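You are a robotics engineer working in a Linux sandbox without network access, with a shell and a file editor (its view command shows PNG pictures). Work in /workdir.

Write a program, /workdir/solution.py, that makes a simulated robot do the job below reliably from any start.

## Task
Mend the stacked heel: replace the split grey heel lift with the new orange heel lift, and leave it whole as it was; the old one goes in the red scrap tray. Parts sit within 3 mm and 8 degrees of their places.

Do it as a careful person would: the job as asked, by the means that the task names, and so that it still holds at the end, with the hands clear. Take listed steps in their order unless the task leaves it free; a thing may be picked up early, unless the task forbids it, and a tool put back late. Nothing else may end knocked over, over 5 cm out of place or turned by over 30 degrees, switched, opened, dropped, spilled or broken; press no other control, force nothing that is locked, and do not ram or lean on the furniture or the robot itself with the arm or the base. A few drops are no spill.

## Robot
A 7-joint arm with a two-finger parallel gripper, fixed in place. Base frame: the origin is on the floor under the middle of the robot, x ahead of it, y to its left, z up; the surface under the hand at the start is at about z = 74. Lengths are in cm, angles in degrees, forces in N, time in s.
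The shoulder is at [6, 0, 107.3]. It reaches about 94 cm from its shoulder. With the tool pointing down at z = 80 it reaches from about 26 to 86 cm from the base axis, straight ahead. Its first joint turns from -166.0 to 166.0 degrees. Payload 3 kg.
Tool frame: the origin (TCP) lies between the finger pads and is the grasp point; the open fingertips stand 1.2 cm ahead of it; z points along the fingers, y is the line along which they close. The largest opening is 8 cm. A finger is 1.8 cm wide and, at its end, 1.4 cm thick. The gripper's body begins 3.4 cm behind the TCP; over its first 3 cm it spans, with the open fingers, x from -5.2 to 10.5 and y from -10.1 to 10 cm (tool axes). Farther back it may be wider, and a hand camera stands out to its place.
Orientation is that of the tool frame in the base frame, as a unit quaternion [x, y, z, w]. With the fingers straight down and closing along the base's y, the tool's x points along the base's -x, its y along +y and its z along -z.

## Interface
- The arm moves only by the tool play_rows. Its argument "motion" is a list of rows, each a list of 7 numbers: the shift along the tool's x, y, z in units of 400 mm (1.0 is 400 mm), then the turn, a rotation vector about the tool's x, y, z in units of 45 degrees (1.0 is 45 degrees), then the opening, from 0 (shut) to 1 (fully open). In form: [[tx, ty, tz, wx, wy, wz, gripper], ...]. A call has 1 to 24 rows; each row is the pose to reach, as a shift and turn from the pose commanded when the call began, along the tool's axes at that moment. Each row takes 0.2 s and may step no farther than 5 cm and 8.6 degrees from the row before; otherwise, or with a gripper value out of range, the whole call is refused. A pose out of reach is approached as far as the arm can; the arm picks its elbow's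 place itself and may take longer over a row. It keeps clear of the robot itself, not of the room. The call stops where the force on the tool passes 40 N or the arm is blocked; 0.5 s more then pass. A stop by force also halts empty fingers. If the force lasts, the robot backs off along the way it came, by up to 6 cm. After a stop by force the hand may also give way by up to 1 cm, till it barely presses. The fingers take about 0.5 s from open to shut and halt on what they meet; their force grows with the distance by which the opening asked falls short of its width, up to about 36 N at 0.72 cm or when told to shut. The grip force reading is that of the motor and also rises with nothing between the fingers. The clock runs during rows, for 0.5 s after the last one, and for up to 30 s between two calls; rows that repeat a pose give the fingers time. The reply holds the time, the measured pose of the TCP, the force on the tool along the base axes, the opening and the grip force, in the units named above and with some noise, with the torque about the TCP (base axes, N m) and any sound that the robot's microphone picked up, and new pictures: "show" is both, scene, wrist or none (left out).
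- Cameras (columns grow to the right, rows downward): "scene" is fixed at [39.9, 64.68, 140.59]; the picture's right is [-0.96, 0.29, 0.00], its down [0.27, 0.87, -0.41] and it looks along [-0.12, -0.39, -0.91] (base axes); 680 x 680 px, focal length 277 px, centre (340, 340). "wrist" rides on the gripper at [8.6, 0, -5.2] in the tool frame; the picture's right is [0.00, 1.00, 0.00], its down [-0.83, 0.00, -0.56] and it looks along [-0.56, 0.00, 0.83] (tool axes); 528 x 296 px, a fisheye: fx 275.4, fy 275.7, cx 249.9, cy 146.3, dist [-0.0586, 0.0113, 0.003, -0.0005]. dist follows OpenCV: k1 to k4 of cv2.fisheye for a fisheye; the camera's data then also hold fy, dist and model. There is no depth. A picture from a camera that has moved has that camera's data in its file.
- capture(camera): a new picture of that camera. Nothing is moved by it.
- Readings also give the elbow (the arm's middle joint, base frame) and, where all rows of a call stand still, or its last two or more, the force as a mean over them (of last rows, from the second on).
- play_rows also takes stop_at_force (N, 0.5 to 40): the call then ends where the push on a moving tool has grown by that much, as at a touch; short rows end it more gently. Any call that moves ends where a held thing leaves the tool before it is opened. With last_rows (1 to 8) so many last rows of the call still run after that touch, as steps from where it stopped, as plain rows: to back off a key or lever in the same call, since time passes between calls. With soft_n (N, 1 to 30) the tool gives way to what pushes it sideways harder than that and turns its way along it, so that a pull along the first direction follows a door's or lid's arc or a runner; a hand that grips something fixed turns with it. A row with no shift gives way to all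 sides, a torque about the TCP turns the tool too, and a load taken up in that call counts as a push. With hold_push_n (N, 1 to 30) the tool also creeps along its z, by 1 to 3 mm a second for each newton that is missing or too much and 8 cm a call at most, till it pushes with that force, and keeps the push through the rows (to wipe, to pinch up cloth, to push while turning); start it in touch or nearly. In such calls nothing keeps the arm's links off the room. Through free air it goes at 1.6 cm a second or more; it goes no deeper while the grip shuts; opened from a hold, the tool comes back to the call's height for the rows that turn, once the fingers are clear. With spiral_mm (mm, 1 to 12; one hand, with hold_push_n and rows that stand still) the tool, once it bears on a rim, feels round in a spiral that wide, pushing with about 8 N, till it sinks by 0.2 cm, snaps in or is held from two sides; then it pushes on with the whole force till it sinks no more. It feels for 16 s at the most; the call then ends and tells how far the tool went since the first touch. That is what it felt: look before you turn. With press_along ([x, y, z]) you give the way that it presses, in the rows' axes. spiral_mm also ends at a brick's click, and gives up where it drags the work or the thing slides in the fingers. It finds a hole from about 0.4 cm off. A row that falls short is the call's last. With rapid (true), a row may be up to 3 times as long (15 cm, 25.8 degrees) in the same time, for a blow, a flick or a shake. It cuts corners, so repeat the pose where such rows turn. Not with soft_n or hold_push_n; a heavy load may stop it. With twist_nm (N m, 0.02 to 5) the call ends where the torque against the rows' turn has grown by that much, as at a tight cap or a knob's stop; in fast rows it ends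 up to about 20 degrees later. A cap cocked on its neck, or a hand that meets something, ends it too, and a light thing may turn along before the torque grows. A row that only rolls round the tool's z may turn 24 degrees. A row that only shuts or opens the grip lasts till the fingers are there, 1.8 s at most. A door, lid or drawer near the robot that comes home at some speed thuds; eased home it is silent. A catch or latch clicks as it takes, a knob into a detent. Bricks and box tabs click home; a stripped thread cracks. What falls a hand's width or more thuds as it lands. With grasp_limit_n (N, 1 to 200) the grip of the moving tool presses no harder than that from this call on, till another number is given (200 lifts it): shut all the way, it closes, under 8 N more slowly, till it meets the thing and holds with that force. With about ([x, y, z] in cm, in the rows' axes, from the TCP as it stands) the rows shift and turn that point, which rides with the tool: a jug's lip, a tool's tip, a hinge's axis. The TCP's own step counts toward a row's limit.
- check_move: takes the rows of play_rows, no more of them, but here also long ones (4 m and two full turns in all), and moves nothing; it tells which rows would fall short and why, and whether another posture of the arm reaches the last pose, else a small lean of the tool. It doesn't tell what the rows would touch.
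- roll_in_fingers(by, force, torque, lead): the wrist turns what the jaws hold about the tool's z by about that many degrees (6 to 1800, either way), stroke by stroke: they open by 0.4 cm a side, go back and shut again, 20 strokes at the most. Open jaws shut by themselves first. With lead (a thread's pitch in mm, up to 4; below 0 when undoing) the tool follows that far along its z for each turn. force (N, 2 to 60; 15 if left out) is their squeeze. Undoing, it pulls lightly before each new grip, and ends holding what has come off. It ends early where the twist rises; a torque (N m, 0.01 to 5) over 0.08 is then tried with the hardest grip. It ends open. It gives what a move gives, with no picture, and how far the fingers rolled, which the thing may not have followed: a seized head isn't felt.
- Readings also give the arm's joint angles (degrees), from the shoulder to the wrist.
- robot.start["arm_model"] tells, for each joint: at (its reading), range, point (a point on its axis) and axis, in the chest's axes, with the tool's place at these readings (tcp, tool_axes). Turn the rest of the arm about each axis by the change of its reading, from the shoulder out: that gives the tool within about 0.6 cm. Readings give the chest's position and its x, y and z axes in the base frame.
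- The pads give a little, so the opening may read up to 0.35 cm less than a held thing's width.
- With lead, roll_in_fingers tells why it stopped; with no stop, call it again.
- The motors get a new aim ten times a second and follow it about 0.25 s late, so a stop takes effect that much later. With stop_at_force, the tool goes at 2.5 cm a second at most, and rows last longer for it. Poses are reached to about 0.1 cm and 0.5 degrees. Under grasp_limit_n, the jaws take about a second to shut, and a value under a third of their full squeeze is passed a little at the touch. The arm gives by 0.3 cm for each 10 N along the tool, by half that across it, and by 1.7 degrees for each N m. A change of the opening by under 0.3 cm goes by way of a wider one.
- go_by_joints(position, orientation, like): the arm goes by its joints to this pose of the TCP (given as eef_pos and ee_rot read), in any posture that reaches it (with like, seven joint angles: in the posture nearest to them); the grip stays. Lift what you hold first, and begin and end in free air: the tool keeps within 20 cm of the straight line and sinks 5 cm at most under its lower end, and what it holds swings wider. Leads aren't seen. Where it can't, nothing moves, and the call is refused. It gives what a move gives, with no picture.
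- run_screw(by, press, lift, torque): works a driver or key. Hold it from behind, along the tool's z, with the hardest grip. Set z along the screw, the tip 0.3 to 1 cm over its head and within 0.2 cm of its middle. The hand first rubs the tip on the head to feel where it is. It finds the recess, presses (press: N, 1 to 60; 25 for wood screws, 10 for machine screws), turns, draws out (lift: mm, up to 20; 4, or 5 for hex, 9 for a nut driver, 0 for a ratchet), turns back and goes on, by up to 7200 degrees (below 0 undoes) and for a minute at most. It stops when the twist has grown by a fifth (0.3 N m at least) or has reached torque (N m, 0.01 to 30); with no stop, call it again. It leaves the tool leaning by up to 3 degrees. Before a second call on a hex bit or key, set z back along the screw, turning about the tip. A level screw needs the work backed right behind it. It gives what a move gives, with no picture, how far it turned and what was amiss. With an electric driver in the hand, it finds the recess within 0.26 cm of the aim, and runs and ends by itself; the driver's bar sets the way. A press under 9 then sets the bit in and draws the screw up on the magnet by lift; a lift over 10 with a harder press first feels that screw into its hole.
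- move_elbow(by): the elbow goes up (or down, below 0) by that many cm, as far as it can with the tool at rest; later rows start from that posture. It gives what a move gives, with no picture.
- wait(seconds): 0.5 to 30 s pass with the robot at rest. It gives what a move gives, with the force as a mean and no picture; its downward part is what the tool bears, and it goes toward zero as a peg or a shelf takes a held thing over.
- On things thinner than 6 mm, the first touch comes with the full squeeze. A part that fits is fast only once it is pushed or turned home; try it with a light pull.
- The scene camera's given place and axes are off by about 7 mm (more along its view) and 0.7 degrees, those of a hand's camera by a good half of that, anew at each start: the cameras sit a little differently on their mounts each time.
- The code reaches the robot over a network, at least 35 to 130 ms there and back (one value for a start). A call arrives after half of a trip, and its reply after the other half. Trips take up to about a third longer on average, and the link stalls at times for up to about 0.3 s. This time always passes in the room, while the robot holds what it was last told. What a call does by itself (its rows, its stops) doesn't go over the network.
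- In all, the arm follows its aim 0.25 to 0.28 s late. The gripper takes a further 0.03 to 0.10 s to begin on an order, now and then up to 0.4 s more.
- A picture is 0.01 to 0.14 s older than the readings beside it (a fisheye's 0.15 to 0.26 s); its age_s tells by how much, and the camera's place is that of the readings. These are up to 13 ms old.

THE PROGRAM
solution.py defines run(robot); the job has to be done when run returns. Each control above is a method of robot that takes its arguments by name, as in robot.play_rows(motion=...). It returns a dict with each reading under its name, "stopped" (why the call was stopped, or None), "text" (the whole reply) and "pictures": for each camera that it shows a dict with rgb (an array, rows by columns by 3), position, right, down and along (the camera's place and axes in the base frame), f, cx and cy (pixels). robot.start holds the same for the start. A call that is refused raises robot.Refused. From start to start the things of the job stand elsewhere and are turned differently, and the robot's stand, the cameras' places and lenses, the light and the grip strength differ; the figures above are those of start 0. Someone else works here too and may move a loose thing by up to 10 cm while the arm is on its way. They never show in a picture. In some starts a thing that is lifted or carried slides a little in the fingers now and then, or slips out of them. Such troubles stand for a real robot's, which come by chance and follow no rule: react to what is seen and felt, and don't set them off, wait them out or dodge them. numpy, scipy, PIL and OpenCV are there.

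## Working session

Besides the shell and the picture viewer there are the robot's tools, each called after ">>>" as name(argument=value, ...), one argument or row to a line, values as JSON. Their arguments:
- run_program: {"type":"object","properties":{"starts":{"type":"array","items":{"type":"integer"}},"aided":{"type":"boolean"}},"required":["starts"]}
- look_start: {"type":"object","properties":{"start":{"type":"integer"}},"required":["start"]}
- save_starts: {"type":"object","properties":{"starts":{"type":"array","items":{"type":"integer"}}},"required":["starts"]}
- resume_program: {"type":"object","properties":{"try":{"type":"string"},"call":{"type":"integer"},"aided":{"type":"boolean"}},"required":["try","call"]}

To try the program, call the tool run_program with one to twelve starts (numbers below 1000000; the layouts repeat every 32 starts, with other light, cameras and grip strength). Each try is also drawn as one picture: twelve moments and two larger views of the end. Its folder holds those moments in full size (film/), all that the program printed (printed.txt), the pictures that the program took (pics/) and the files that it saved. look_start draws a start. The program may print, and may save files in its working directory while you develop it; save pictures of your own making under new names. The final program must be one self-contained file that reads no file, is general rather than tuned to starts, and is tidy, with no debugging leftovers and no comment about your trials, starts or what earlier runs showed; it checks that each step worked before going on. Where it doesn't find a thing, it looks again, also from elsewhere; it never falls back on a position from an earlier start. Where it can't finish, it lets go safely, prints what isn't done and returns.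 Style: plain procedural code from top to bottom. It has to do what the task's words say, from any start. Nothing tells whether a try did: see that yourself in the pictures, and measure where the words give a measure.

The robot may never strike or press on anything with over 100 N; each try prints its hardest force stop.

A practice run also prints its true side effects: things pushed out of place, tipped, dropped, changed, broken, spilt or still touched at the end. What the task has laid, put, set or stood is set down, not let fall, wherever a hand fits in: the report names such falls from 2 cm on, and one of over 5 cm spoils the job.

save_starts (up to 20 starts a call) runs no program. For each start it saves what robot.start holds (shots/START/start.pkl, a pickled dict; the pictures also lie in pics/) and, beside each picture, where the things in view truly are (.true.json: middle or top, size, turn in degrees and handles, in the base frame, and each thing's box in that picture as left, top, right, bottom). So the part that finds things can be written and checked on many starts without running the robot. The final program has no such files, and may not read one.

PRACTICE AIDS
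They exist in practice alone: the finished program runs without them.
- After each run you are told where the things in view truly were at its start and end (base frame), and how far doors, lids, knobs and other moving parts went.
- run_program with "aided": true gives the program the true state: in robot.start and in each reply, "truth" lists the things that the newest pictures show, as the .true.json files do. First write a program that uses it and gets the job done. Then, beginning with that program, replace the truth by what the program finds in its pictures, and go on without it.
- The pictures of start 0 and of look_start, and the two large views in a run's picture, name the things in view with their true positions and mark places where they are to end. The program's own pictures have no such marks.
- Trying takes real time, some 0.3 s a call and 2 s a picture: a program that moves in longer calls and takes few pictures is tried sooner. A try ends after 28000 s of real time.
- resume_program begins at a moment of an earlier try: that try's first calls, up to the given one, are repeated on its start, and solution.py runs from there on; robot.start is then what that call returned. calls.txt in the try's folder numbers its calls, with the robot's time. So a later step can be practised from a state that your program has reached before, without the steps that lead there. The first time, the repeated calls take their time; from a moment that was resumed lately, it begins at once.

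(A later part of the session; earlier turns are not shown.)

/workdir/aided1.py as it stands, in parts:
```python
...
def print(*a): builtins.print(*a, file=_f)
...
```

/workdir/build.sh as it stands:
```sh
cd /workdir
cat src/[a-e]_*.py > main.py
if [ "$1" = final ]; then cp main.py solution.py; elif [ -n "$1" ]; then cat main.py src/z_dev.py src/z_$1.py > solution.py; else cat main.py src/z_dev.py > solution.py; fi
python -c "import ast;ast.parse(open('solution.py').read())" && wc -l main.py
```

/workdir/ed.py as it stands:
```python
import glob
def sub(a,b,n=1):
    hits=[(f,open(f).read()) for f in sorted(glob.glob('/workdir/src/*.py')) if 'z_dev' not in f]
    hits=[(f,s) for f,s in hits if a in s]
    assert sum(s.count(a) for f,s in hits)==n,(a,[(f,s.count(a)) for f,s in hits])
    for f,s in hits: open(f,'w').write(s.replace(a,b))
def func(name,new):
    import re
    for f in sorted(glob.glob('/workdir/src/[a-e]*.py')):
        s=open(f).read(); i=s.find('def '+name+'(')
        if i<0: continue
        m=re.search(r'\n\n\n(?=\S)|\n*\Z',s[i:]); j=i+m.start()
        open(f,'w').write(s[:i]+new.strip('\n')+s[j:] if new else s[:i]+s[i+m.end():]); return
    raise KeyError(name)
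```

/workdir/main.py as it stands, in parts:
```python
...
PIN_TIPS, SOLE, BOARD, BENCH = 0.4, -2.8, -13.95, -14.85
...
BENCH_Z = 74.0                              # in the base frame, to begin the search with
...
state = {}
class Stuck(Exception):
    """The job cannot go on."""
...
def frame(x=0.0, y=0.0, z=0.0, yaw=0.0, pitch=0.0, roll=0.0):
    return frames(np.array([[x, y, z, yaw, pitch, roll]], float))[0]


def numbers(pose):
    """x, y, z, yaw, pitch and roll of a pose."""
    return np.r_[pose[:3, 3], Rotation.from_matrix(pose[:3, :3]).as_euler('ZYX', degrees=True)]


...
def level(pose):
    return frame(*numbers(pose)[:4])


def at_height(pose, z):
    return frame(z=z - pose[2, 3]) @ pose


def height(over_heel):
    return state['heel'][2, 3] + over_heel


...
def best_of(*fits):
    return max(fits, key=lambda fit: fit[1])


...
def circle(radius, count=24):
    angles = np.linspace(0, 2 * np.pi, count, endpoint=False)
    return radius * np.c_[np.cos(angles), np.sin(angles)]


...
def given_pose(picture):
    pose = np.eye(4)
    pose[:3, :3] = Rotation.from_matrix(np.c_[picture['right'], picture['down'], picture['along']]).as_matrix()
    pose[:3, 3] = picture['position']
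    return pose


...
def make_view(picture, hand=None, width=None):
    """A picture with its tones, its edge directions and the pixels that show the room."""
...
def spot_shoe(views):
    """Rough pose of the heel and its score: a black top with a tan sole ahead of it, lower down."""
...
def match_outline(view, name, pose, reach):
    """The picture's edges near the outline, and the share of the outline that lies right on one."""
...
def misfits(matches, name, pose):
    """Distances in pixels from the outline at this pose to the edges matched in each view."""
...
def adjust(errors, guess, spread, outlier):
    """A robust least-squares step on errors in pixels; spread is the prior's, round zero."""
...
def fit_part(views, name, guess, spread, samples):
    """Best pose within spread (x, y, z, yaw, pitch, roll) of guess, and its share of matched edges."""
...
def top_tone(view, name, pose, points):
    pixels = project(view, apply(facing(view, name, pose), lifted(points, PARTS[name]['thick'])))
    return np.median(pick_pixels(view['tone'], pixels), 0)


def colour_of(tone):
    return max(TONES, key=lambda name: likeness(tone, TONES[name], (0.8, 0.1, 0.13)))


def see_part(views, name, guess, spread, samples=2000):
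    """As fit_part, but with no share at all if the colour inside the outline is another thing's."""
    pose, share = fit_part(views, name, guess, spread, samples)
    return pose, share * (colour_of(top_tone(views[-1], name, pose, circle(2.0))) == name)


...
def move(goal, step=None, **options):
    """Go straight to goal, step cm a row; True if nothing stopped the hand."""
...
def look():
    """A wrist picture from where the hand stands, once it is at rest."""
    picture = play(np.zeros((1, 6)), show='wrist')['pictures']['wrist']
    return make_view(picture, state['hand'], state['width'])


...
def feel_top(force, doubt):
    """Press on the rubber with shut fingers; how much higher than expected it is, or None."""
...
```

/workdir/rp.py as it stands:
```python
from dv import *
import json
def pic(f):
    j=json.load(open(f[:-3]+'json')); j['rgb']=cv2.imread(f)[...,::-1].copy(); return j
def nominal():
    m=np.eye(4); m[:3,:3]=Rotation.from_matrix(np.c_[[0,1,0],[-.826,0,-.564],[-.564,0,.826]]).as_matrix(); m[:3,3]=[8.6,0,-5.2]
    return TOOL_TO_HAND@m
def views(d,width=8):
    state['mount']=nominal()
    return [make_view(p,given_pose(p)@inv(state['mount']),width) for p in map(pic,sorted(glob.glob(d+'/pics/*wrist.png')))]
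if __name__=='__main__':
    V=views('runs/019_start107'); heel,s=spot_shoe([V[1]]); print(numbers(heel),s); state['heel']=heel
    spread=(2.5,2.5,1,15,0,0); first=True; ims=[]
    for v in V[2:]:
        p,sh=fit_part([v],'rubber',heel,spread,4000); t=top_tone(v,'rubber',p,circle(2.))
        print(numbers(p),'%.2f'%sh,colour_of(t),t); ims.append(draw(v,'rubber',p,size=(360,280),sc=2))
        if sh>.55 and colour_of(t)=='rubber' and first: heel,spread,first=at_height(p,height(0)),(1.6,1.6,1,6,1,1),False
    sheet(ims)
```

```bash
cd /workdir && cat src/e_job.py
```

```text
# ---------------------------------------------------------------- finding the heel

def find_heel():
    """Find the shoe in the pictures, looking from other places until the wrist camera confirms it."""
    robot = state['robot']
    views = [make_view(robot.start['pictures']['scene']),
             make_view(robot.start['pictures']['wrist'], state['hand'], state['width'])]
    high = max(state['hand'][2, 3], BENCH_Z + 34)
    first = bearing(state['hand'])
    for turn in (0, 25, -25, 50, -50, None):
        heel, score = spot_shoe(views)
        if score > 0.5:
            state['heel'] = heel
            move(at_height(heel @ frame(-12), max(height(16), high - 8)))
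            closer, score = spot_shoe([look()])
            if score > 0.35 and apart(closer, heel) < 5:
                state['heel'] = closer
                return
        if turn is not None:
            move(frame(*SHOULDER, high, first + turn) @ frame(45))
            views = [make_view(robot.capture(camera='scene')['pictures']['scene']), look()]
    raise Stuck('the shoe was not found')


def measure_heel():
    """Fit the heel's pose and the wrist camera's mount to pictures of the rubber from all round."""
    heel, spread, matches = state['heel'], (2.5, 2.5, 1.0, 15, 0, 0), []
    for stand in ((-4, 0, 15, 0), (3, 0, 10, 0), (0, 6, 7, 0), (0, 0, 5, 50),
                  (0, 0, 5, 0), (0, 0, 5, -50), (0, -6, 7, 0)):
        move(heel @ frame(*stand))
        view = look()
        pose, share = see_part([view], 'rubber', heel, spread, 4000)
        if share > 0.55:
            if not matches:
                heel, spread = at_height(pose, height(0)), (1.6, 1.6, 1.0, 6, 1, 1)
            matches.append((view, match_outline(view, 'rubber', pose, 2)))
    if len(matches) < 5:
        raise Stuck('the rubber top piece was not seen well enough')
    mount, shift = state['mount'], np.zeros(10)

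    def errors(x):
        state.update(mount=mount @ frame(*x[:6]), heel=heel @ frame(*x[6:]))
        return misfits(matches, 'rubber', state['heel'])

    for reach in (None, None, 3, 2, 2):
        if reach:
            matches = [(view, match_outline(view, 'rubber', state['heel'], reach)) for view, _ in matches]
        shift = adjust(errors, shift, np.array([0.5, 0.5, 0.5, 0.6, 0.6, 0.6, 2, 2, 1, 5]), 0.7 if reach else 3)
        errors(shift)
    if np.median([match['share'] for _, match in matches]) < 0.7:
        raise Stuck('the pictures of the heel do not agree')
    error = feel_top(4, 1.5)
    if error is None:
        raise Stuck('the top of the heel was not felt')
    state['mount'] = frame(z=error) @ state['mount']
    state['heel'] = frame(z=error) @ state['heel']


def feel_top(force, doubt):
    """Press on the rubber with shut fingers; how much higher than expected it is, or None."""
    top = PARTS['rubber']['thick'] + FINGERTIP
    travel(state['heel'] @ frame(z=CRUISE))
    set_fingers(0)
    settle(state['heel'] @ frame(z=top + doubt))
    touched = lower(height(top - doubt), force)
    error = state['hand'][2, 3] - height(top)
    go_up(CRUISE - top)
    set_fingers(8)
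    return error if touched else None


# ---------------------------------------------------------------- finding loose things

def overviews():
    """Pictures of the bench from one place after another, beginning near the hand."""
    heel, hand = state['heel'], state['hand']
    here = frame(*hand[:3, 3], numbers(heel)[3]) @ frame(-6)
    stands = [heel @ frame(x, y) for x, y in ((0, -20), (-15, -15), (-15, 15), (0, 20), (-4, 0), (-28, 0),
                                              (-28, -28), (-28, 28), (9, -11), (9, 11), (-10, -38), (-10, 38))]
    for stand in [here] + sorted(stands, key=lambda stand: apart(stand, here)):
        stand = at_height(stand, height(9))
        if reachable(stand) and travel(stand):
            yield look()


def find_tray(*views):
    """Find the tray in the given pictures, or else in new ones from other places."""
    for view in chain(views, overviews()):
        tray = spot_tray(view)
        if tray is not None:
            state['tray'] = tray
            return
    raise Stuck('the scrap tray was not found')


def keep_sighting(view, name, pose):
    state['places'][name] = pose
    state['upturned'][name] = name == 'rubber' and shows_holes(view, name, pose)


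def resting_pose(name, pose):
    """The pose in which a part would come to rest there, on its seat or on what is known to be under it."""
    flat = level(pose)
    if pose[2, 3] > height(SOLE - 5):
        return at_height(flat, seat(name)[2, 3]) if apart(pose, seat(name)) < 0.5 else pose
    points = np.vstack([rim(name)[0] * scale for scale in (0.9, 0.7, 0.5, 0.3)])
    floor = np.full(len(points), height(BENCH))
    for origin, boxes in known_things(name):
        x, y, _ = apply(inv(origin) @ flat, lifted(points, 0)).T
        for x0, y0, x1, y1, top in boxes:
            under = (x0 < x) & (x < x1) & (y0 < y) & (y < y1) & (origin[2, 3] + top < pose[2, 3] + 1.8)
            floor[under] = np.maximum(floor[under], origin[2, 3] + top)
    *slopes, z = linprog([0, 0, 1], -lifted(points, 1), -floor, bounds=(None, None)).x
    pitch, roll = np.degrees(np.arctan(slopes)) * [-1, 1]
    return at_height(flat, z) @ frame(0, 0, 0, 0, pitch, roll)


def measure_part(name, guess):
    """Fit a part that may lie anyhow to two pictures from above it; True if it is there."""
    x, y = (inv(state['heel']) @ guess)[:2, 3]
    views = []
    for aside in (10, 2):
        travel(state['heel'] @ frame(x - 2, y + np.copysign(aside, y), CRUISE + 1))
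        views.append(look())
    closer = best_of((guess, 0.3), spot_lying(views[-1], name))[0]
    pose, share = see_part(views, name, level(closer), (2.0, 2.0, 2.5, 180, 50, 50), 20000)
    if share < 0.75:
        standing, better = see_standing(views, name, guess[:3, 3], range(0, 180, 30))
        if better > max(share + 0.1, 0.65):
            keep_sighting(views[-1], name, standing)
            return True
    if share < 0.62 or stands_out(views[-1], name, pose) < 0.2:
        return False
    rest = resting_pose(name, pose)
    is_near = angle_between(rest, pose) < 12 and abs(rest[2, 3] - pose[2, 3]) < 0.7
    keep_sighting(views[-1], name, rest if is_near else pose)
    return True


def search(name):
    """Look over the bench for a part lying, then standing; last, faint sightings are followed up too."""
    for spot, least in ((spot_lying, 0.4), (spot_standing, 0.4), (spot_lying, 0.15)):
        for view in overviews():
            guess, score = spot(view, name)
            if score > least and measure_part(name, guess):
                return
    raise Stuck(f'the {name} part was not found')


def sight(name):
    """Find a part's pose and its upper side, in the end from just over the place to grasp it."""
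    for known in (name in state['places'], False):
        if not known:
            state['places'].pop(name, None)
            search(name)
        guess, plan = state['places'][name], None if is_standing(name) else plan_grasp(name)
        if plan is not None and travel(frame(z=4.5) @ guess @ plan[0]):
            view = look()
            pose, share = see_part([view], name, guess, (1.0, 1.0, 0.6, 12, 0, 0))
            if share > (0.6 if is_seated(name) else 0.72):
                return keep_sighting(view, name, pose)
        if not known:
            return


def seat(name):
    return state['heel'] @ frame(z=PARTS[name]['seat'])


def is_standing(name):
    return state['places'][name][2, 2] < 0.45


def is_seated(name):
    pose = state['places'][name]
    return (apart(pose, seat(name)) < 0.3 and abs(pose[2, 3] - seat(name)[2, 3]) < 0.3
            and angle_between(pose, seat(name)) < 5 and not state['upturned'].get(name))


def is_home(name):
    """Whether the rubber is on its seat and, after a firm press, latched and at its old height."""
    if not is_seated(name):
        return False
    error = feel_top(12, 0.8)
    return error is not None and abs(error) < 0.2 and state['latched']


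def is_aside(name):
    """Whether a part lies on the bench or the board, out of the way of the tray and other parts."""
    pose = state['places'][name]
    alone = all(apart(pose, other) > 7 for key, other in state['places'].items() if key != name)
    return pose[2, 3] < height(SOLE - 5) and apart(pose, state['tray']) > 10 and alone


def is_scrapped(name):
    """Whether a part lies flat in the tray; if it only fell there, it is to be laid properly if it can be."""
    pose = state['places'][name]
    if apart(pose, state['tray']) > 15 or pose[2, 3] > height(SOLE - 5):
        return False
    go_up(height(CRUISE) - state['hand'][2, 3])
    find_tray(look())
    x, y, z = (inv(state['tray']) @ pose)[:3, 3]
    inside = abs(x) < TRAY_HALF[0] - 2 and abs(y) < TRAY_HALF[1] - 2 and z < TRAY_FLOOR + 0.7
    return inside and (not state['fell'] or plan_grasp(name) is None)


# ---------------------------------------------------------------- picking

def make_grasp(turn, ahead, lean, aside=0.0):
    """The grasp that has the fingertips' lowest corner just over the part's lower face."""
    z = FINGERTIP * np.cos(np.radians(lean)) + 0.9 * abs(np.sin(np.radians(lean))) + 0.08
    return frame(yaw=turn) @ frame(ahead, aside, z, 0, lean)


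def wanted_grasp(name):
    """The grasp for threading a part or, if it is upturned, for turning it over."""
    return make_grasp(180, -2.0, -20) if state['upturned'].get(name) else make_grasp(0, 0.7, 0)


def pinch(name, turn, ahead):
    """Width and middle of a part between the pads, and how far they are from meeting it squarely."""
    points, normals = (values @ frame(yaw=turn)[:2, :2] for values in rim(name))
    under = np.flatnonzero(abs(points[:, 0] - ahead) < 0.8)
    left, right = under[points[under, 1].argmax()], under[points[under, 1].argmin()]
    skew = [np.degrees(np.arcsin(abs(normals[k, 0]))) * (abs(points[k, 0] - ahead) >= 0.5) for k in (left, right)]
    shift = max(abs(points[left, 0] - points[right, 0]) - 1.0, 0)
    return points[left, 1] - points[right, 1], (points[left, 1] + points[right, 1]) / 2, max(skew) + 10 * shift


def plan_grasp(name):
    """The grasp to use, the part's width in it and whether it is the one wanted; or None.

    Any other grasp only serves to lay the part where the wanted one is free.
    """
    pose, width, wanted = state['places'][name], 2 * PARTS[name]['half'], wanted_grasp(name)
    if is_seated(name):
        return wanted, width, True
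    options = [(-1.0, wanted, width)]
    for turn in range(-170, 190, 10):
        for ahead in (0.0, -0.9, -1.7):
            across, middle, skew = pinch(name, turn, ahead)
            if skew < 25:
                cost = skew / 20 + (across - width) - ahead / 4
                options += [(cost + abs(lean) / 50, make_grasp(turn, ahead + lean / 60, lean, middle), across)
                            for lean in (0, -12, -22, -30, 15, 30)]
    ranked = []
    for cost, grasp, across in options:
        gap = clearance(pose @ grasp, min(across + 1.2, 8), name)
        if gap > 0.1:
            failures = sum(angle_between(grasp, failed) < 25 for failed in state['failed'])
            ranked.append((cost + 4 * max(0.45 - gap, 0) + 0.7 * failures, grasp, across))
    for _, grasp, across in sorted(ranked, key=lambda option: option[0])[:60]:
        if reachable(pose @ grasp):
            return grasp, across, grasp is wanted
    return None


def pick(name, grasp, width):
    """Take a part from where it was just seen; True once it is in the fingers and lifted."""
    stacked = is_seated(name)
    pose = seat(name) if stacked else state['places'][name]
    goal = pose @ grasp
    good = travel(frame(z=4.5) @ goal)
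    if good:
        set_fingers(width + 1.3)
        good = travel(frame(z=1.4) @ goal) and settle(frame(z=1.4) @ goal)
    if good and stacked:
        good = not lower(goal[2, 3], step=0.3) and settle(goal)
    elif good:
        if lower(goal[2, 3]):
            go_up(0.08)
        good = state['hand'][2, 3] < goal[2, 3] + 0.4
    if good:
        set_fingers(0)
        good = -0.35 < state['width'] - width < 0.12 if stacked else 4.2 < state['width'] < width + 0.6
    if not good:
        state['failed'].append(grasp)
        set_fingers(max(width, state['width']) + 1.3)
        go_up(4, 1.0)
        return False
    del state['places'][name]
    state.update(held=name, hold=inv(state['hand']) @ pose, failed=[], fell=False)
    if pose[2, 3] > height(SOLE - 1):
        go_up(max(height(PIN_TIPS + 0.5) - pose[2, 3], 1.0), 0.5)
    else:
        go_up(1.2, 0.5)
        leave_shoe()
    return True


def topple(name):
    """Push a standing part over with shut fingers, if there is room so that its upper face comes up."""
    pose = state['places'].pop(name)
    face = frame(*pose[:2, 3], pose[2, 3] + 0.8 + FINGERTIP, np.degrees(np.arctan2(pose[1, 2], pose[0, 2])))
    for side in (-1, 1) if state['upturned'][name] else (1, -1):
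        strokes = [np.array([face @ frame(side * x, yaw=yaw) for x in (3.2, -0.5)]) for yaw in (0, 90, 180, 270)]
        for start, end in sorted(strokes, key=lambda stroke: abs(heading(stroke[0]) - heading(state['hand']))):
            if clearance(np.array([start, end]), 0).min() > 0.5 and reachable(start) and travel(frame(z=4) @ start):
                set_fingers(0)
                if not lower(start[2, 3], step=0.4):
                    move(end, 0.3, stop_at_force=8)
                go_up(4, 1.0)
                set_fingers(8)
                return
    raise Stuck(f'the {name} part stands where the hand cannot tip it over')


def held_pose():
    return state['hand'] @ state['hold']


def leave_shoe():
    """Draw a held part out from under the shoe."""
    points = apply(inv(state['heel']) @ held_pose(), outline(state['held'])[0])
    gap = gap_to(points, SHOE)
    if gap < 1.0:
        x, y = points[:, :2].mean(0)
        away = state['heel'][:3, :3] @ [x - np.clip(x, 0, 18), y, 0]
        move(frame(*away / norm(away) * (1.5 - gap)) @ state['hand'], 0.4, stop_at_force=10)


# ---------------------------------------------------------------- placing

def look_in_hand(spread=(1.0, 0.3, 0.15, 3, 7, 2)):
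    """Measure how the held part sits in the fingers; the view, and whether it was seen there."""
    view = look()
    pose, share = see_part([view], state['held'], held_pose(), spread, 3000)
    if share > 0.55:
        state['hold'] = inv(state['hand']) @ pose
    return view, share > 0.55


def let_go(gap=1.0):
    state['places'][state['held']] = level(held_pose())
    state['held'] = None
    set_fingers(state['width'] + gap)
    go_up(3.5, 1.0)


def set_down(goal, gap=1.0):
    """Lower the held part to a touch at goal and let go; False if it meets something higher up."""
    hand = goal @ inv(state['hold'])
    if not travel(frame(z=3.5) @ hand):
        return False
    lower(hand[2, 3] + 0.7, step=0.4) or lower(hand[2, 3] - 1.2)
    if held_pose()[2, 3] > goal[2, 3] + 0.7:
        go_up(3)
        return False
    go_up(0.1)
    let_go(gap)
    return True


def clutter(view, spot):
    """Share of the bench round a spot that does not look bare."""
    tone = tones_on(view, plane_points(spot, 20, 0.5), 0.5)[30:51, 30:51].reshape(-1, 3)
    seen = tone[tone[:, 0] != UNSEEN]
    return (abs(seen) > (0.4, 0.1, 0.15)).any(1).mean() if len(seen) > 200 else 1.0


def free_spots():
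    """Spots on the bench in front of the shoe with no known part on them."""
    spots = [state['heel'] @ frame(x, y, BENCH) for x in (-14, -21) for y in (-10, 10, 0, 20, -20, 30, -30)]
    return [spot for spot in spots if all(apart(spot, pose) > 8.5 for pose in state['places'].values())]


def park():
    """Lay the held part on a bare spot of the bench, turned so that it is easy to take again."""
    name = state['held']
    for spot in free_spots():
        for yaw in (-90, -135, 90, 180) if state['upturned'][name] else (0, -45, 45, -90, 90):
            goal = spot @ frame(yaw=yaw)
            hands = goal @ np.array([inv(state['hold']), wanted_grasp(name)])
            if clearance(hands, 7.5).min() > 0.2 and reachable(hands[0]) and reachable(hands[1]):
                travel(at_height(hands[0], height(CARRY)))
                view, _ = look_in_hand((1.0, 1.0, 0.3, 15, 7, 7))
                if clutter(view, spot) < 0.08 and set_down(goal):
                    return
                break
    raise Stuck('no bare spot was found on the bench')


def turn_over():
    """Stand the held part on its round end and swing it over that end in a light grip."""
    name, lean = state['held'], 55
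    pivot = frame(z=-0.85)
    for spot in free_spots():
        for yaw in (90, -90, 135, -45):
            ends = np.array([frame(-1, 0, 4.3, 0, lean), frame(4, 0, 2.2, 0, 30)])
            hands = spot @ frame(2.5, 0, 0, yaw) @ ends @ inv(pivot)
            if clearance(hands, 7.5).min() < 0.5 or not all(map(reachable, hands)):
                continue
            travel(at_height(level(hands[0]), height(CARRY + 1.5)) @ frame(pitch=-20))
            if clutter(look(), spot) > 0.08:
                break
            if not travel(frame(z=2.0) @ hands[0]) or not lower(hands[0][2, 3] - 2.0):
                break
            start = level(state['hand'] @ pivot)
            angles = np.radians(np.linspace(lean + 20, 155, 21))
            length = (start[2, 3] - height(BENCH) - 0.4 * np.cos(angles[0])) / np.sin(angles[0])
            xs, zs = -length * np.cos(angles), length * np.sin(angles) + 0.4 * abs(np.cos(angles))
            set_fingers(0, 6)
            state['held'] = None
            swing = zip(xs - xs[0], zs - zs[0] - 0.15, np.linspace(lean, 30, len(angles)))
            play([row_to(start @ frame(x, 0, z, 0, pitch) @ inv(pivot)) for x, z, pitch in swing], stop_at_force=15)
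            set_fingers(7)
            go_up(4, 1.0)
            state['places'][name] = at_height(start, height(BENCH)) @ frame(2.8 - xs[0])
            state['upturned'][name] = False
            return
    raise Stuck(f'there is no room to turn the {name} part over')


def scrap():
    """Lay the held part in the middle of the tray, the fingers opening along its long side."""
    for _ in range(8):
        turn = numbers(state['hold'])[3]
        hands = [state['tray'] @ frame(0, 0, TRAY_FLOOR, yaw + turn) @ inv(state['hold']) for yaw in (0, 180)]
        hands.sort(key=lambda hand: abs(heading(hand) - heading(state['hand'])))
        hand = next((hand for hand in hands if clearance(hand, state['width']) > 0.1 and reachable(hand)), None)
        if hand is None:
            raise Stuck('the scrap tray stands out of reach')
        is_over = apart(hand, state['hand']) < 1.5 and angle_between(hand, state['hand']) < 12
        if is_over and set_down(hand @ state['hold'], 0.6):
            return
        travel(at_height(hand, height(CARRY)))
        find_tray(look_in_hand()[0])
    raise Stuck('the grey lift could not be laid in the tray')


def thread():
    """Slide the held part down the pins to its seat and let go; park it if it will not go."""
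    name = state['held']
    above = state['heel'] @ frame(z=PIN_TIPS + 0.5)
    for nudge in ((0, 0), (0, 0), (0.2, 0), (-0.2, 0), (0, 0.2), (0, -0.2)):
        travel(frame(z=0.7) @ above @ inv(state['hold']))
        if not look_in_hand()[1] and not look_in_hand((1.5, 1.0, 0.5, 15, 15, 7))[1]:
            break
        settle(above @ frame(*nudge) @ inv(state['hold']))
        goal_z = state['hand'][2, 3] + seat(name)[2, 3] - held_pose()[2, 3]
        for force in (6, 10):
            lower(goal_z - 0.7, force, 0.25, soft_n=2)
            short = state['hand'][2, 3] - goal_z
            is_pressed = short < 0.22 and (state['latched'] or force == 10)
            if is_pressed or (short < 0.4 and name != 'rubber'):
                return let_go()
            if held_pose()[2, 3] > height(PIN_TIPS - 0.2):
                break
        go_up(above[2, 3] - held_pose()[2, 3], 0.5)
    park()


# ---------------------------------------------------------------- the job

def bring(name, place, is_there):
    """Pick a part and place it, over again until it is seen where it belongs."""
    state['failed'] = []
    for _ in range(15):
        try:
            sight(name)
            if is_standing(name):
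                topple(name)
                continue
            if is_there(name):
                return
            plan = plan_grasp(name)
            if plan is None:
                raise Stuck(f'the {name} part lies where the hand cannot take it')
            grasp, width, wanted = plan
            if not pick(name, grasp, width):
                continue
            if not wanted:
                park()
            elif state['upturned'][name]:
                turn_over()
            else:
                place()
        except Slipped:
            set_fingers(8)
    raise Stuck(f'the {name} part could not be placed')


def stand_clear():
    """Set down whatever is held, open the fingers and lift the hand away."""
    try:
        if state['held']:
            try:
                park()
            except Stuck:
                lower(height(BENCH), step=0.4)
                let_go()
    except Slipped:
        set_fingers(8)
    if 'heel' in state:
        go_up(max(height(14) - state['hand'][2, 3], 0))


def run(robot):
    state.clear()
    state.update(robot=robot, held=None, fell=False, opening=1.0, latched=True, tray=None, places={}, upturned={})
    note(robot.start)
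    state['mount'] = inv(state['hand']) @ given_pose(robot.start['pictures']['wrist'])
    to_do = ['take off the rubber, cream and brown parts', 'scrap the grey lift',
             'stack the orange, brown and cream lifts', 'put the rubber on and press it home']
    try:
        find_heel()
        measure_heel()
        find_tray()
        search('orange')
        for name in ('rubber', 'cream', 'brown'):
            state['places'][name] = seat(name)
            bring(name, park, is_aside)
        to_do.pop(0)
        state['places']['grey'] = seat('grey')
        bring('grey', scrap, is_scrapped)
        to_do.pop(0)
        for name in ('orange', 'brown', 'cream'):
            bring(name, thread, is_seated)
            del state['places'][name]
        to_do.pop(0)
        bring('rubber', thread, is_home)
        print('The heel is mended and the split lift is in the scrap tray.')
    except (Stuck, robot.Refused) as reason:
        print(f'Stopped: {reason}. Not done: {"; ".join(to_do)}.')
    stand_clear()
```

```bash
cd /workdir && cat dv.py src/z_dev.py src/z_heel.py s2.py; ls runs | tail -30; nproc; cat runs/019_start107/printed.txt; cat runs/019_start107/calls.txt | head -40
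```

```text
import sys,pickle,glob,os
exec(open('/workdir/main.py').read())
np.set_printoptions(suppress=True,precision=2,linewidth=200)
def load(d,i,mount=None):
    r=pickle.load(open(f'{d}/v{i:03d}.pkl','rb')); state.update(mount=r['mount'] if mount is None else mount,heel=r['heel'])
    v=make_view(r['picture'],r['hand'],r['width']); v['rec']=r; return v
def fits(d):
    f=open(d+'/fits.pkl','rb'); o=[]
    while True:
        try: o.append(pickle.load(f))
        except EOFError: return o
def draw(v,name,pose,sc=2.2,size=(480,360),txt=''):
    px,n,sh=outline_pixels(v,name,pose); m=match_outline(v,name,pose,2); c=px.mean()
    im=(255*(v['rgb'][...,::-1]/255.)**.65).astype(np.uint8); im[~v['free']]=im[~v['free']]*[1,.8,.8]
    im=cv2.warpAffine(im,np.array([[sc,0,size[0]/2-sc*c.real],[0,sc,size[1]/2-sc*c.imag]]),size,flags=cv2.INTER_CUBIC)
    off,found=nearest_edges(v,px,n,2,name=="rubber")
    for q,s,g in zip(px,sh,found&(abs(off)<1)):
        if s: q=(q-c)*sc; cv2.circle(im,(int(round(q.real+size[0]/2)),int(round(q.imag+size[1]/2))),1,(0,255,0) if g else (0,0,255),-1)
    cv2.putText(im,txt,(5,16),0,.5,(0,255,255),1); return im
def sheet(ims,cols=4,out='v/a.png'):
    ims=list(ims)
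    while len(ims)%cols: ims.append(ims[0]*0)
    cv2.imwrite(out,np.vstack([np.hstack(ims[i:i+cols]) for i in range(0,len(ims),cols)]))
if __name__=='__main__':
    d=sys.argv[1]; F=fits(d); ims=[]
    for i in map(int,sys.argv[2:]):
        f=[f for f in F if f['view']==i][-1]; v=load(d,i); ims.append(draw(v,f['name'],f['pose'],txt=f"v{i} {f['name']} {f['share']:.2f}"))
    sheet(ims,min(4,len(ims)))


# ================= development logging (not part of the final program)
import pickle as _pk, time as _tm, traceback as _tb
np.set_printoptions(suppress=True, precision=2, linewidth=200)
_f = open('log.txt', 'w', buffering=1)
_T, _D = {}, dict(depth=0, n=0, t=0, last={})
_N = dict(rubber='rubber top piece', cream='cream heel lift', brown='brown heel lift', grey='split grey heel lift', orange='new orange heel lift')
def _log(*a): print('%6.1f' % _D['t'], '  ' * _D['depth'], *a, file=_f)
def _true(name):
    t = _T.get(_N[name])
    if t is None: return None
    p = PARTS[name]
    return frame(*t['centre'], t['yaw']) @ frame(-(p['front'] + p['back']) / 2, 0, -(.45 if name == 'rubber' else .33))
def _rel(p): return numbers(inv(state['heel']) @ p) if 'heel' in state else numbers(p)
def _fmt(x):
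    if isinstance(x, np.ndarray) and x.shape == (4, 4): return str(_rel(x))
    if isinstance(x, dict): return 'v%s' % x.get('id')
    if isinstance(x, (tuple, list)): return '(' + ' '.join(_fmt(y) for y in x) + ')'
    if isinstance(x, (float, np.floating)): return '%.2f' % x
    return getattr(x, '__name__', str(x))
def _wrap(n, enter=True):
    f = globals()[n]
    def g(*a, **k):
        if enter: _log(n, *map(_fmt, a))
        _D['depth'] += 1
        try: r = f(*a, **k)
        finally: _D['depth'] -= 1
        if not enter: _log(n, *map(_fmt, a), '->', _fmt(r))
        elif r is not None: _log(n, '->', _fmt(r))
        return r
    g.__name__ = n; globals()[n] = g
for _n in 'find_heel measure_heel feel_top search sight park scrap thread bring find_tray stand_clear set_down turn_over topple is_home'.split(): _wrap(_n)
for _n in 'spot_shoe spot_tray clutter is_scrapped resting_pose'.split(): _wrap(_n, False)
_pick = pick
def pick(name, grasp, width):
    _log('pick', name, numbers(grasp), '%.2f gap %.2f' % (width, clearance(state['places'][name] @ grasp, width + 1.2, name)))
    r = _pick(name, grasp, width); _log('pick ->', r); return r
_sh = shows_holes
def shows_holes(view, name, pose):
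    r = _sh(view, name, pose); _log('FLIP' if r else 'holes', np.array([top_tone(view, name, pose, h + circle(0.1))[0] - top_tone(view, name, pose, h + circle(0.65))[0] for h in HOLES]), _T.get(_N[name], {}).get('tilt')); return r
_fit = fit_part
def fit_part(views, name, guess, spread, samples):
    p, s = _fit(views, name, guess, spread, samples); t = _true(name); view = views[-1]
    tone = top_tone(view, name, p, circle(2.0)); col = max(TONES, key=lambda o: likeness(tone, TONES[o], (0.8, 0.1, 0.13)))
    _log('fit', _fmt(view) + '+' * (len(views) - 1), name, _fmt(p) if not state['held'] else 'H' + str(numbers(inv(view['hand']) @ p)), '%.2f' % s, col, tone, '' if t is None else 'err %s %s' % (numbers(inv(t) @ p)[:4], _T[_N[name]]['tilt']))
    _pk.dump(dict(view=view.get('id'), views=[v['id'] for v in views], name=name, guess=guess, spread=spread, samples=samples, pose=p, share=s, mount=state['mount'], heel=state['heel'], held=state['held'], true=t, tilt=_T.get(_N[name], {}).get('tilt')), open('fits.pkl', 'ab'))
    return p, s
_mv = make_view
def make_view(picture, hand=None, width=None):
    v = _mv(picture, hand, width); v['id'] = _D['n']; _D['n'] += 1
    _pk.dump(dict(picture=picture, hand=hand, width=width, mount=state.get('mount'), heel=state.get('heel'), held=state.get('held'), hold=state.get('hold'), truth=state['reply'].get('truth'), all=dict(_T), tray=state.get('tray'), places=dict(state['places'])), open('v%03d.pkl' % v['id'], 'wb'))
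    return v
_lower = lower
def lower(z, *a, **k):
    r = _lower(z, *a, **k); _log('lower touch' if r else 'lower free', 'left %.2f' % (state['hand'][2, 3] - z), _rel(state['hand']), state['reply']['contact_force']); return r
_sf = set_fingers
def set_fingers(w, *a):
    _sf(w, *a)
    if w == 0: _log('shut', state['width'], _rel(state['hand']), state['reply']['contact_force'])
_note = note
def note(r):
    _D['t'] = r['time_s']; state['reply'] = r
    for t in r.get('truth', []):
        _T[t['name']] = t; c = np.array(t.get('centre', t.get('top'))); n = t['name']
        if n != _N.get(state['held']) and n in _D['last'] and norm(c - _D['last'][n]) > .35: _log('MOVED', n, _D['last'][n], c, t['yaw'], t.get('tilt'))
        _D['last'][n] = c
    h = [l for l in r['text'].splitlines() if 'heard' in l]
    if h: _log(*h)
    if r['stopped'] and 'as much as was asked' not in r['stopped']: _log('STOP', r['stopped'][:110], r['eef_pos'], r['width'])
    return _note(r)
_run = run
def run(robot):
    t0 = _tm.time()
    try: _run(robot)
    except Exception: _log(_tb.format_exc()); raise
    finally: _log('END real %.0f s' % (_tm.time() - t0), 'heel', numbers(state['heel']) if 'heel' in state else None, 'mount', numbers(state['mount']))


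def find_tray(*views): raise Stuck('practice: heel only')
import sys,re
for d in sys.argv[1:]:
    L=[re.sub(' +',' ',l.strip()) for l in open(d+'/log.txt')]
    print('==',d,L[-1][:28],'|',open(d+'/printed.txt').read().strip()[:110])
    after=False
    for l in L:
        if 'NOTE' in l or 'STOP' in l: after=True; print('  ',l[:130]); continue
        if any(k in l for k in ('pick -> False','Traceback','Error','FLIP','topple','turn_over','set_down -> False')): print('      ',l[:150]); continue
        if after and ('SEEN' in l or re.search(r' pick \w',l) and '0.7 0. 1.28' not in l): print('      ',l[:150])
        if 'bring' in l or 'pick -> True' in l: after=False
        if 'MOVED' in l and not any(k in l for k in ('lift','piece')): print('      ',l[:150])
016_start31
016_start5
016_start8
017_start1
017_start13
017_start15
017_start3
017_start4
017_start7
018_start1
018_start13
018_start15
018_start16
018_start18
018_start3
018_start4
018_start7
019_start100
019_start101
019_start102
019_start103
019_start104
019_start105
019_start106
019_start107
019_start108
019_start109
019_start110
019_start111
020_start107
2
Stopped: the rubber top piece was not seen well enough. Not done: take off the rubber, cream and brown parts; scrap the grey lift; stack the orange, brown and cream lifts; put the rubber on and press it home.
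1 6.0 s play_rows
2 6.8 s play_rows
3 10.8 s play_rows
4 11.5 s play_rows
5 13.9 s play_rows
6 14.6 s play_rows
7 16.9 s play_rows
8 17.7 s play_rows
9 20.7 s play_rows
10 21.5 s play_rows
11 24.5 s play_rows
12 25.3 s play_rows
13 28.1 s play_rows
14 28.9 s play_rows
15 32.0 s play_rows
16 32.7 s play_rows
17 34.7 s play_rows
```

```bash
cd /workdir && cat > /tmp/a.py <<'E'
from rp import *
V=views('runs/019_start107'); print(len(V))
stands=((-4, 0, 15, 0), (3, 0, 10, 0), (0, 6, 7, 0), (0, 0, 5, 50),(0, 0, 5, 0), (0, 0, 5, -50), (0, -6, 7, 0))
H=[v['hand']@inv(frame(*s)) for v,s in zip(V[2:],stands)]
for h in H: print(numbers(h))
state['heel']=at_height(level(H[0]),BENCH_Z-BENCH)
for k,(v,h) in enumerate(zip(V[2:],H)):
    h=at_height(level(h),BENCH_Z-BENCH)
    for sp in ((2.5,2.5,1,15,0,0),(1.6,1.6,1,6,1,1),(2.5,2.5,2,15,1,1)):
        p,sh=fit_part([v],'rubber',h,sp,4000); t=top_tone(v,'rubber',p,circle(2.))
        print(k,sp,numbers(inv(h)@p),'%.2f'%sh,colour_of(t),t)
E
PYTHONPATH=. python /tmp/a.py; cat runs/020_start107/log.txt
```

```text
   0.0  find_heel
   0.0    spot_shoe (v0 v1) -> ([41.4  46.2  88.85 45.    0.    0.  ] 0.67)
   7.6    spot_shoe (v2) -> ([-1.7  0.   0.   0.   0.   0. ] 0.59)
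   7.6  measure_heel
  13.0    fit v3 rubber [ 1.1   0.19 -1.04  0.79  0.    0.  ] 0.81 rubber [-1.52 -0.16 -0.25] err [ 0.06 -0.38 -1.04  0.79] 0
  16.0    fit v4 rubber [ 1.09  0.25 -1.05 -0.24  0.02  0.02] 0.82 rubber [-1.58 -0.15 -0.25] err [ 0.05 -0.32 -1.05 -0.24] 0
  18.8    fit v5 rubber [ 1.09  0.24 -1.05 -0.3   0.03  0.08] 0.91 rubber [-2.01 -0.15 -0.23] err [ 0.05 -0.32 -1.05 -0.3 ] 0
  22.6    fit v6 rubber [ 1.26  0.2  -0.85  0.28  0.26  0.28] 0.93 rubber [-1.7  -0.14 -0.23] err [ 0.22 -0.37 -0.85  0.28] 0
  26.5    fit v7 rubber [ 1.15  0.24 -1.02 -0.34  0.07 -0.11] 0.98 rubber [-1.83 -0.15 -0.24] err [ 0.11 -0.33 -1.02 -0.34] 0
  30.4    fit v8 rubber [ 0.82  0.34 -1.04 -0.17  0.11  0.13] 1.00 rubber [-1.65 -0.16 -0.25] err [-0.22 -0.23 -1.04 -0.17] 0
  34.3    fit v9 rubber [ 1.12  0.23 -1.02 -0.62  0.22 -0.08] 0.83 rubber [-1.42 -0.17 -0.25] err [ 0.08 -0.34 -1.02 -0.62] 0
  34.3    feel_top 4 1.50
  38.2      shut 0.01 [-0.01 -0.04  4.6   0.21 -0.02 -0.26] [0.0, -0.6, -0.2]
  42.1      lower touch left 2.27 [-0.02  0.09  2.84  0.1  -0.02 -0.26] [-0.9, -0.5, 1.1]
  44.3    feel_top -> 0.77
  44.3  stand_clear
  45.5  END real 77 s heel [40.53 46.19 88.91 44.93  0.    0.  ] mount [ -8.82   0.26   6.19  90.23  -0.13 145.65]Traceback (most recent call last):
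  File "/tmp/a.py", line 1, in <module>
    from rp import *
  File "/workdir/rp.py", line 1, in <module>
    from dv import *
  File "/workdir/dv.py", line 2, in <module>
    exec(open('/workdir/main.py').read())
    ~~~~^^^^^^^^^^^^^^^^^^^^^^^^^^^^^^^^^
  File "<string>", line 11, in <module>
ModuleNotFoundError: No module named 'cv2'
```

```bash
cd /workdir && PYTHONPATH=.:$PYTHONPATH python /tmp/a.py
```

```text
9
[39.51 45.01 88.84 44.87  0.04  0.21]
[38.86 43.91 88.5  45.43  0.12 -0.35]
[39.09 44.04 88.7  45.82  0.18  0.18]
[38.79 43.91 88.63 45.51 -0.15  0.09]
[39.02 44.16 88.75 45.47  0.27  0.21]
[38.84 43.98 88.71 45.36  0.13  0.04]
[38.9  44.13 88.75 45.36 -0.    0.24]
0 (2.5, 2.5, 1, 15, 0, 0) [-0.92 -0.21  1.37  0.58  0.    0.  ] 0.71 rubber [-1.49 -0.06 -0.06]
0 (1.6, 1.6, 1, 6, 1, 1) [-0.91 -0.21  1.35  0.49 -0.06 -0.  ] 0.72 rubber [-1.49 -0.06 -0.06]
0 (2.5, 2.5, 2, 15, 1, 1) [ 1.63 -0.25 -1.12  0.08  0.03 -0.03] 0.83 rubber [-1.51 -0.15 -0.24]
1 (2.5, 2.5, 1, 15, 0, 0) [ 2.76  0.03 -0.88 -0.69  0.    0.  ] 0.91 rubber [-1.64 -0.15 -0.24]
1 (1.6, 1.6, 1, 6, 1, 1) [ 1.66  0.03 -0.56 -0.51  0.04  0.01] 0.72 rubber [-1.58 -0.12 -0.21]
1 (2.5, 2.5, 2, 15, 1, 1) [ 2.77  0.04 -0.9  -0.73  0.17 -0.03] 0.91 rubber [-1.64 -0.15 -0.24]
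2 (2.5, 2.5, 1, 15, 0, 0) [ 2.57  0.11 -1.05 -0.99  0.    0.  ] 0.91 rubber [-1.91 -0.14 -0.24]
2 (1.6, 1.6, 1, 6, 1, 1) [ 1.33  0.56  0.63 -1.63 -0.01 -0.06] 0.40 rubber [-1.87 -0.12 -0.2 ]
2 (2.5, 2.5, 2, 15, 1, 1) [ 2.58  0.11 -1.06 -0.99 -0.02  0.01] 0.91 rubber [-1.91 -0.14 -0.24]
3 (2.5, 2.5, 1, 15, 0, 0) [ 0.93 -1.46  0.88 -0.49  0.    0.  ] 0.47 grey [-1.47 -0.05 -0.06]
3 (1.6, 1.6, 1, 6, 1, 1) [ 0.91 -1.47  0.89 -0.66 -0.11  0.03] 0.47 rubber [-1.47 -0.05 -0.06]
3 (2.5, 2.5, 2, 15, 1, 1) [ 2.99  0.12 -0.87 -1.29  0.39  0.09] 0.90 rubber [-1.62 -0.14 -0.23]
4 (2.5, 2.5, 1, 15, 0, 0) [ 2.54  0.02 -1.04 -0.77  0.    0.  ] 0.95 rubber [-1.8  -0.15 -0.23]
4 (1.6, 1.6, 1, 6, 1, 1) [ 0.78  0.   -0.85  0.32  0.03 -0.02] 0.50 grey [-1.48 -0.05 -0.02]
4 (2.5, 2.5, 2, 15, 1, 1) [ 2.55  0.02 -1.05 -0.78  0.   -0.06] 0.95 rubber [-1.8  -0.15 -0.23]
5 (2.5, 2.5, 1, 15, 0, 0) [ 2.5   0.03 -1.09 -0.24  0.    0.  ] 1.00 rubber [-1.7  -0.18 -0.25]
5 (1.6, 1.6, 1, 6, 1, 1) [ 1.11  1.38  0.23 -0.53  0.08  0.02] 0.52 rubber [-1.68 -0.15 -0.2 ]
5 (2.5, 2.5, 2, 15, 1, 1) [ 2.5   0.04 -1.09 -0.33  0.14  0.08] 1.00 rubber [-1.7  -0.18 -0.25]
6 (2.5, 2.5, 1, 15, 0, 0) [ 2.67 -0.04 -1.08 -0.65  0.    0.  ] 0.88 rubber [-1.46 -0.16 -0.26]
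6 (1.6, 1.6, 1, 6, 1, 1) [ 0.57 -1.25  0.72 -0.19 -0.11 -0.05] 0.60 rubber [-1.46 -0.14 -0.23]
6 (2.5, 2.5, 2, 15, 1, 1) [ 2.68 -0.03 -1.09 -0.57  0.03 -0.06] 0.88 rubber [-1.46 -0.16 -0.26]
```

```bash
cd /workdir && cat > /tmp/e.py <<'E'
from ed import *
func('measure_heel','''
def view_heel(ahead):
    """Pictures of the rubber from all round, with its edges in each; only those that agree on its place."""
    fits = []
    for stand in ((-4, 0, 15, 0), (3, 0, 10, 0), (0, 6, 7, 0), (0, 0, 5, 50),
                  (0, 0, 5, 0), (0, 0, 5, -50), (0, -6, 7, 0)):
        move(state['heel'] @ frame(ahead) @ frame(*stand))
        view = look()
        pose, share = see_part([view], 'rubber', state['heel'], (3.5, 3.5, 2.5, 15, 0, 0), 12000)
        if share > 0.55:
            fits.append((pose, share, view))
            state['heel'] = at_height(best_of(*fits)[0], height(0))
    groups = [[(view, match_outline(view, 'rubber', pose, 2)) for pose, _, view in fits
               if norm(pose[:3, 3] - other[:3, 3]) < 1.2] for other, _, _ in fits]
    return max(groups, key=len, default=[])


def fit_heel(matches):
    """Fit the heel's pose and the wrist camera's mount to the rubber's edges; True if they suit all pictures."""
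    heel, mount, shift = state['heel'], state['mount'], np.zeros(10)

    def errors(x):
        state.update(mount=mount @ frame(*x[:6]), heel=heel @ frame(*x[6:]))
        return misfits(matches, 'rubber', state['heel'])

    for reach in (None, None, 3, 2, 2):
        if reach:
            matches = [(view, match_outline(view, 'rubber', state['heel'], reach)) for view, _ in matches]
        shift = adjust(errors, shift, np.array([0.5, 0.5, 0.5, 0.6, 0.6, 0.6, 2, 2, 1, 5]), 0.7 if reach else 3)
        errors(shift)
    if np.median([match['share'] for _, match in matches]) > 0.7:
        return True
    state.update(mount=mount, heel=heel)
    return False


def measure_heel():
    """Measure the heel's place by eye and its height by touch."""
    for ahead in (0, 2, -2):
        matches = view_heel(ahead)
        if len(matches) >= 5 and fit_heel(matches):
            break
    else:
        raise Stuck('the rubber top piece was not seen well enough')
    error = feel_top(4, 2.0)
    if error is None:
        raise Stuck('the top of the heel was not felt')
    state['mount'] = frame(z=error) @ state['mount']
    state['heel'] = frame(z=error) @ state['heel']
''')
E
PYTHONPATH=.:$PYTHONPATH python /tmp/e.py && sh build.sh heel && cat > /tmp/b.py <<'E'
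import sys,time
import rp
from rp import *
import dv
G=dv.__dict__
rng=np.random.default_rng(int(sys.argv[1]))
for s in map(int,sys.argv[2:]):
    d=f'runs/019_start{s}'
    state['mount']=nominal()
    V=[make_view(p,given_pose(p)@inv(state['mount']),8) for p in map(pic,sorted(glob.glob(d+'/pics/*wrist.png'))[:9])]
    for trial in range(4):
        e=np.zeros(6) if trial==0 else rng.normal(0,1,6)*[.3,.3,.6,.4,.4,.4]
        state['mount']=nominal()@frame(*e)
        heel,sc=spot_shoe([V[1]])
        if trial: heel=heel@frame(*rng.uniform(-.8,.8,2),0,rng.uniform(-5,5))
        state['heel']=heel; it=iter(V[2:])
        G['move']=lambda *a,**k:True; G['look']=lambda:next(it)
        t=time.time(); m=view_heel(0); ok=len(m)>=5 and fit_heel(m)
        print(s,trial,'%.2f'%sc,len(m),ok,numbers(state['heel'])[:4],numbers(inv(heel)@state['heel'])[:4],e[:3],'%.1f s'%(time.time()-t),flush=True)
E
(PYTHONPATH=.:$PYTHONPATH OMP_NUM_THREADS=1 python /tmp/b.py 1 107 100 101 102 103 104 > /tmp/b1.txt 2>&1 &  PYTHONPATH=.:$PYTHONPATH OMP_NUM_THREADS=1 python /tmp/b.py 2 105 106 108 109 110 111 > /tmp/b2.txt 2>&1; wait); cat /tmp/b1.txt /tmp/b2.txt
```

```text
1175 main.py
107 0 0.58 7 True [40.44 46.15 88.1  44.77] [ 0.99  0.64 -0.75 -0.23] [0. 0. 0.] 14.0 s
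107 1 0.58 7 True [40.44 46.15 88.09 44.79] [ 0.52  0.69 -0.76 -5.7 ] [0.1  0.25 0.2 ] 13.0 s
107 2 0.58 7 True [40.44 46.15 87.91 44.78] [ 1.09  1.16 -0.94 -4.25] [0.09 0.01 0.33] 12.4 s
107 3 0.58 7 True [40.44 46.15 88.07 44.79] [ 0.67 -0.15 -0.78 -0.62] [-0.23 -0.08  0.  ] 12.7 s
100 0 0.59 7 True [44.15 56.87 88.9  44.91] [ 0.58  0.93  0.05 -0.09] [0. 0. 0.] 12.7 s
100 1 0.58 7 True [44.15 56.87 88.82 44.89] [-0.08  0.69 -0.03  4.49] [-0.13  0.06  0.13] 10.9 s
100 2 0.58 7 True [44.15 56.87 88.62 44.89] [ 1.81  0.39 -0.23 -0.2 ] [-0.15 -0.49  0.1 ] 13.7 s
100 3 0.58 7 True [44.15 56.87 89.1  44.92] [1.49 0.11 0.25 3.01] [ 0.03  0.01 -0.3 ] 13.2 s
101 0 0.56 7 True [33.54 67.32 88.67 45.02] [ 0.89  0.13 -0.18  0.02] [0. 0. 0.] 14.5 s
101 1 0.53 7 True [33.54 67.32 88.18 45.01] [ 2.08 -0.61 -0.67 -2.19] [ 0.26 -0.32  0.55] 11.6 s
101 2 0.59 7 True [33.54 67.32 88.88 45.02] [ 0.61  0.11  0.03 -3.93] [-0.33  0.06 -0.28] 12.0 s
101 3 0.58 7 True [33.54 67.32 88.68 45.  ] [-0.57 -0.15 -0.17  2.55] [-0.24  0.23  0.15] 12.2 s
102 0 0.58 7 True [37.12 63.89 88.89 44.94] [ 0.57 -0.16  0.04 -0.06] [0. 0. 0.] 14.4 s
102 1 0.60 7 True [37.12 63.89 89.15 44.93] [ 1.62  0.08  0.3  -1.99] [ 0.06 -0.49 -0.72] 12.3 s
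102 2 0.61 7 True [37.12 63.89 88.97 44.94] [-0.08 -0.39  0.12 -2.31] [ 0.26  0.08 -0.06] 11.8 s
102 3 0.56 7 True [37.12 63.89 88.47 44.96] [ 1.37  0.21 -0.38 -5.01] [ 0.1  -0.2   0.52] 11.4 s
103 0 0.57 7 True [40.44 60.32 88.87 45.14] [ 0.85  0.41  0.02 -4.86] [0. 0. 0.] 11.8 s
103 1 0.56 7 True [40.44 60.32 89.09 45.14] [ 0.99  0.23  0.24 -4.07] [ 0.53 -0.03 -0.41] 12.2 s
103 2 0.57 7 True [40.44 60.32 88.52 45.12] [ 0.48  1.11 -0.33 -0.98] [ 0.14 -0.31  0.4 ] 11.9 s
103 3 0.58 7 True [40.44 60.31 89.23 45.15] [ 0.05  0.4   0.38 -7.44] [-0.38  0.18 -0.5 ] 10.7 s
104 0 0.64 7 True [40.57 60.32 89.18 44.87] [-0.37 -0.03  0.33 -0.13] [0. 0. 0.] 11.5 s
104 1 0.64 7 True [40.56 60.32 89.5  44.86] [-0.33  0.98  0.65 -0.2 ] [-0.25 -0.1  -0.57] 11.1 s
104 2 0.64 7 True [40.56 60.32 89.22 44.87] [-0.19  0.34  0.37 -8.6 ] [ 0.15 -0.13 -0.14] 11.4 s
104 3 0.64 7 True [40.57 60.32 88.5  44.88] [-0.57 -0.34 -0.35 -0.33] [-0.27 -0.12  0.98] 11.9 s
105 0 0.54 7 True [40.5  46.3  89.02 45.  ] [ 1.18  0.61  0.17 -5.  ] [0. 0. 0.] 14.0 s
105 1 0.53 7 True [40.5  46.3  89.1  45.02] [ 2.44  0.5   0.25 -2.73] [ 0.06 -0.16 -0.25] 13.1 s
105 2 0.54 7 True [40.5  46.3  89.27 44.99] [ 0.6   0.3   0.42 -6.84] [-0.17  0.29 -0.19] 12.6 s
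105 3 0.52 7 True [40.49 46.3  88.58 45.01] [ 1.86 -0.52 -0.27 -4.7 ] [ 0.04 -0.27  0.5 ] 12.6 s
106 0 0.59 7 True [33.54 67.41 88.99 45.08] [ 0.95 -0.65  0.14  0.08] [0. 0. 0.] 12.5 s
106 1 0.59 7 True [33.54 67.41 89.33 45.09] [ 0.82 -0.45  0.48  1.02] [-0.49 -0.52 -0.9 ] 11.4 s
106 2 0.59 7 True [33.54 67.41 89.53 45.1 ] [ 0.4  -0.67  0.68 -1.83] [-0.05  0.26 -0.68] 12.2 s
106 3 0.56 7 True [33.54 67.41 88.49 45.09] [ 1.34 -1.8  -0.36 -3.27] [ 0.29 -0.07  0.79] 13.2 s
108 0 0.52 7 True [40.41 60.4  89.29 45.02] [ 0.05  0.56  0.44 -4.98] [0. 0. 0.] 12.8 s
108 1 0.51 7 True [40.4  60.4  88.56 45.02] [ 0.96  0.63 -0.29 -1.01] [0.03 0.3  1.42] 12.6 s
108 2 0.53 7 True [40.41 60.4  89.05 45.02] [ 0.04  1.4   0.2  -9.35] [-0.55 -0.03  0.39] 12.2 s
108 3 0.52 7 True [40.41 60.4  89.03 45.01] [ 0.14  0.87  0.18 -0.41] [-0.   -0.22  0.29] 12.2 s
109 0 0.71 7 True [76.26 24.08 88.86 -0.2 ] [ 0.66  0.08  0.01 -0.2 ] [0. 0. 0.] 13.9 s
109 1 0.70 7 True [76.26 24.08 88.42 -0.19] [ 0.63  1.35 -0.43  4.23] [-0.08 -0.21  0.53] 12.9 s
109 2 0.69 7 True [76.26 24.08 88.19 -0.18] [ 0.57  0.9  -0.66  3.34] [ 0.34 -0.25  0.86] 11.9 s
109 3 0.70 7 True [76.26 24.08 89.09 -0.19] [-0.15  1.38  0.24  2.72] [-0.21 -0.2  -0.49] 11.0 s
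110 0 0.69 7 True [76.24 24.03 89.12  0.08] [0.64 0.03 0.27 0.08] [0. 0. 0.] 12.7 s
110 1 0.68 7 True [76.24 24.03 88.33  0.1 ] [-0.03 -0.55 -0.52 -2.84] [ 0.1  -0.14  1.12] 11.8 s
110 2 0.68 7 True [76.24 24.03 88.34  0.08] [ 0.83  0.08 -0.51 -2.97] [-0.05 -0.29  1.01] 11.6 s
110 3 0.69 7 True [76.24 24.03 89.25  0.08] [-0.58 -0.04  0.4  -2.06] [ 0.24 -0.2  -0.33] 10.6 s
111 0 0.56 7 True [47.71 53.32 89.1  44.85] [ 1.01  0.57  0.25 -0.15] [0. 0. 0.] 11.9 s
111 1 0.56 7 True [47.71 53.32 89.33 44.83] [0.25 1.48 0.48 2.25] [-0.24  0.17 -0.27] 11.2 s
111 2 0.57 7 True [47.72 53.32 89.72 44.84] [0.77 0.85 0.87 2.87] [-0.12  0.11 -0.94] 10.9 s
111 3 0.56 7 True [47.71 53.32 89.17 44.84] [1.41 1.15 0.32 0.94] [ 0.13 -0.27 -0.29] 12.3 s
```

```bash
cd /workdir && sh build.sh final && cp solution.py sol_021.py && python -m pyflakes solution.py 2>&1 | head; awk 'length>120' solution.py | wc -l; tail -5 solution.py
```

```text
1175 main.py
python3.13: No module named pyflakes
0
        bring('rubber', thread, is_home)
        print('The heel is mended and the split lift is in the scrap tray.')
    except (Stuck, robot.Refused) as reason:
        print(f'Stopped: {reason}. Not done: {"; ".join(to_do)}.')
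    stand_clear()
```

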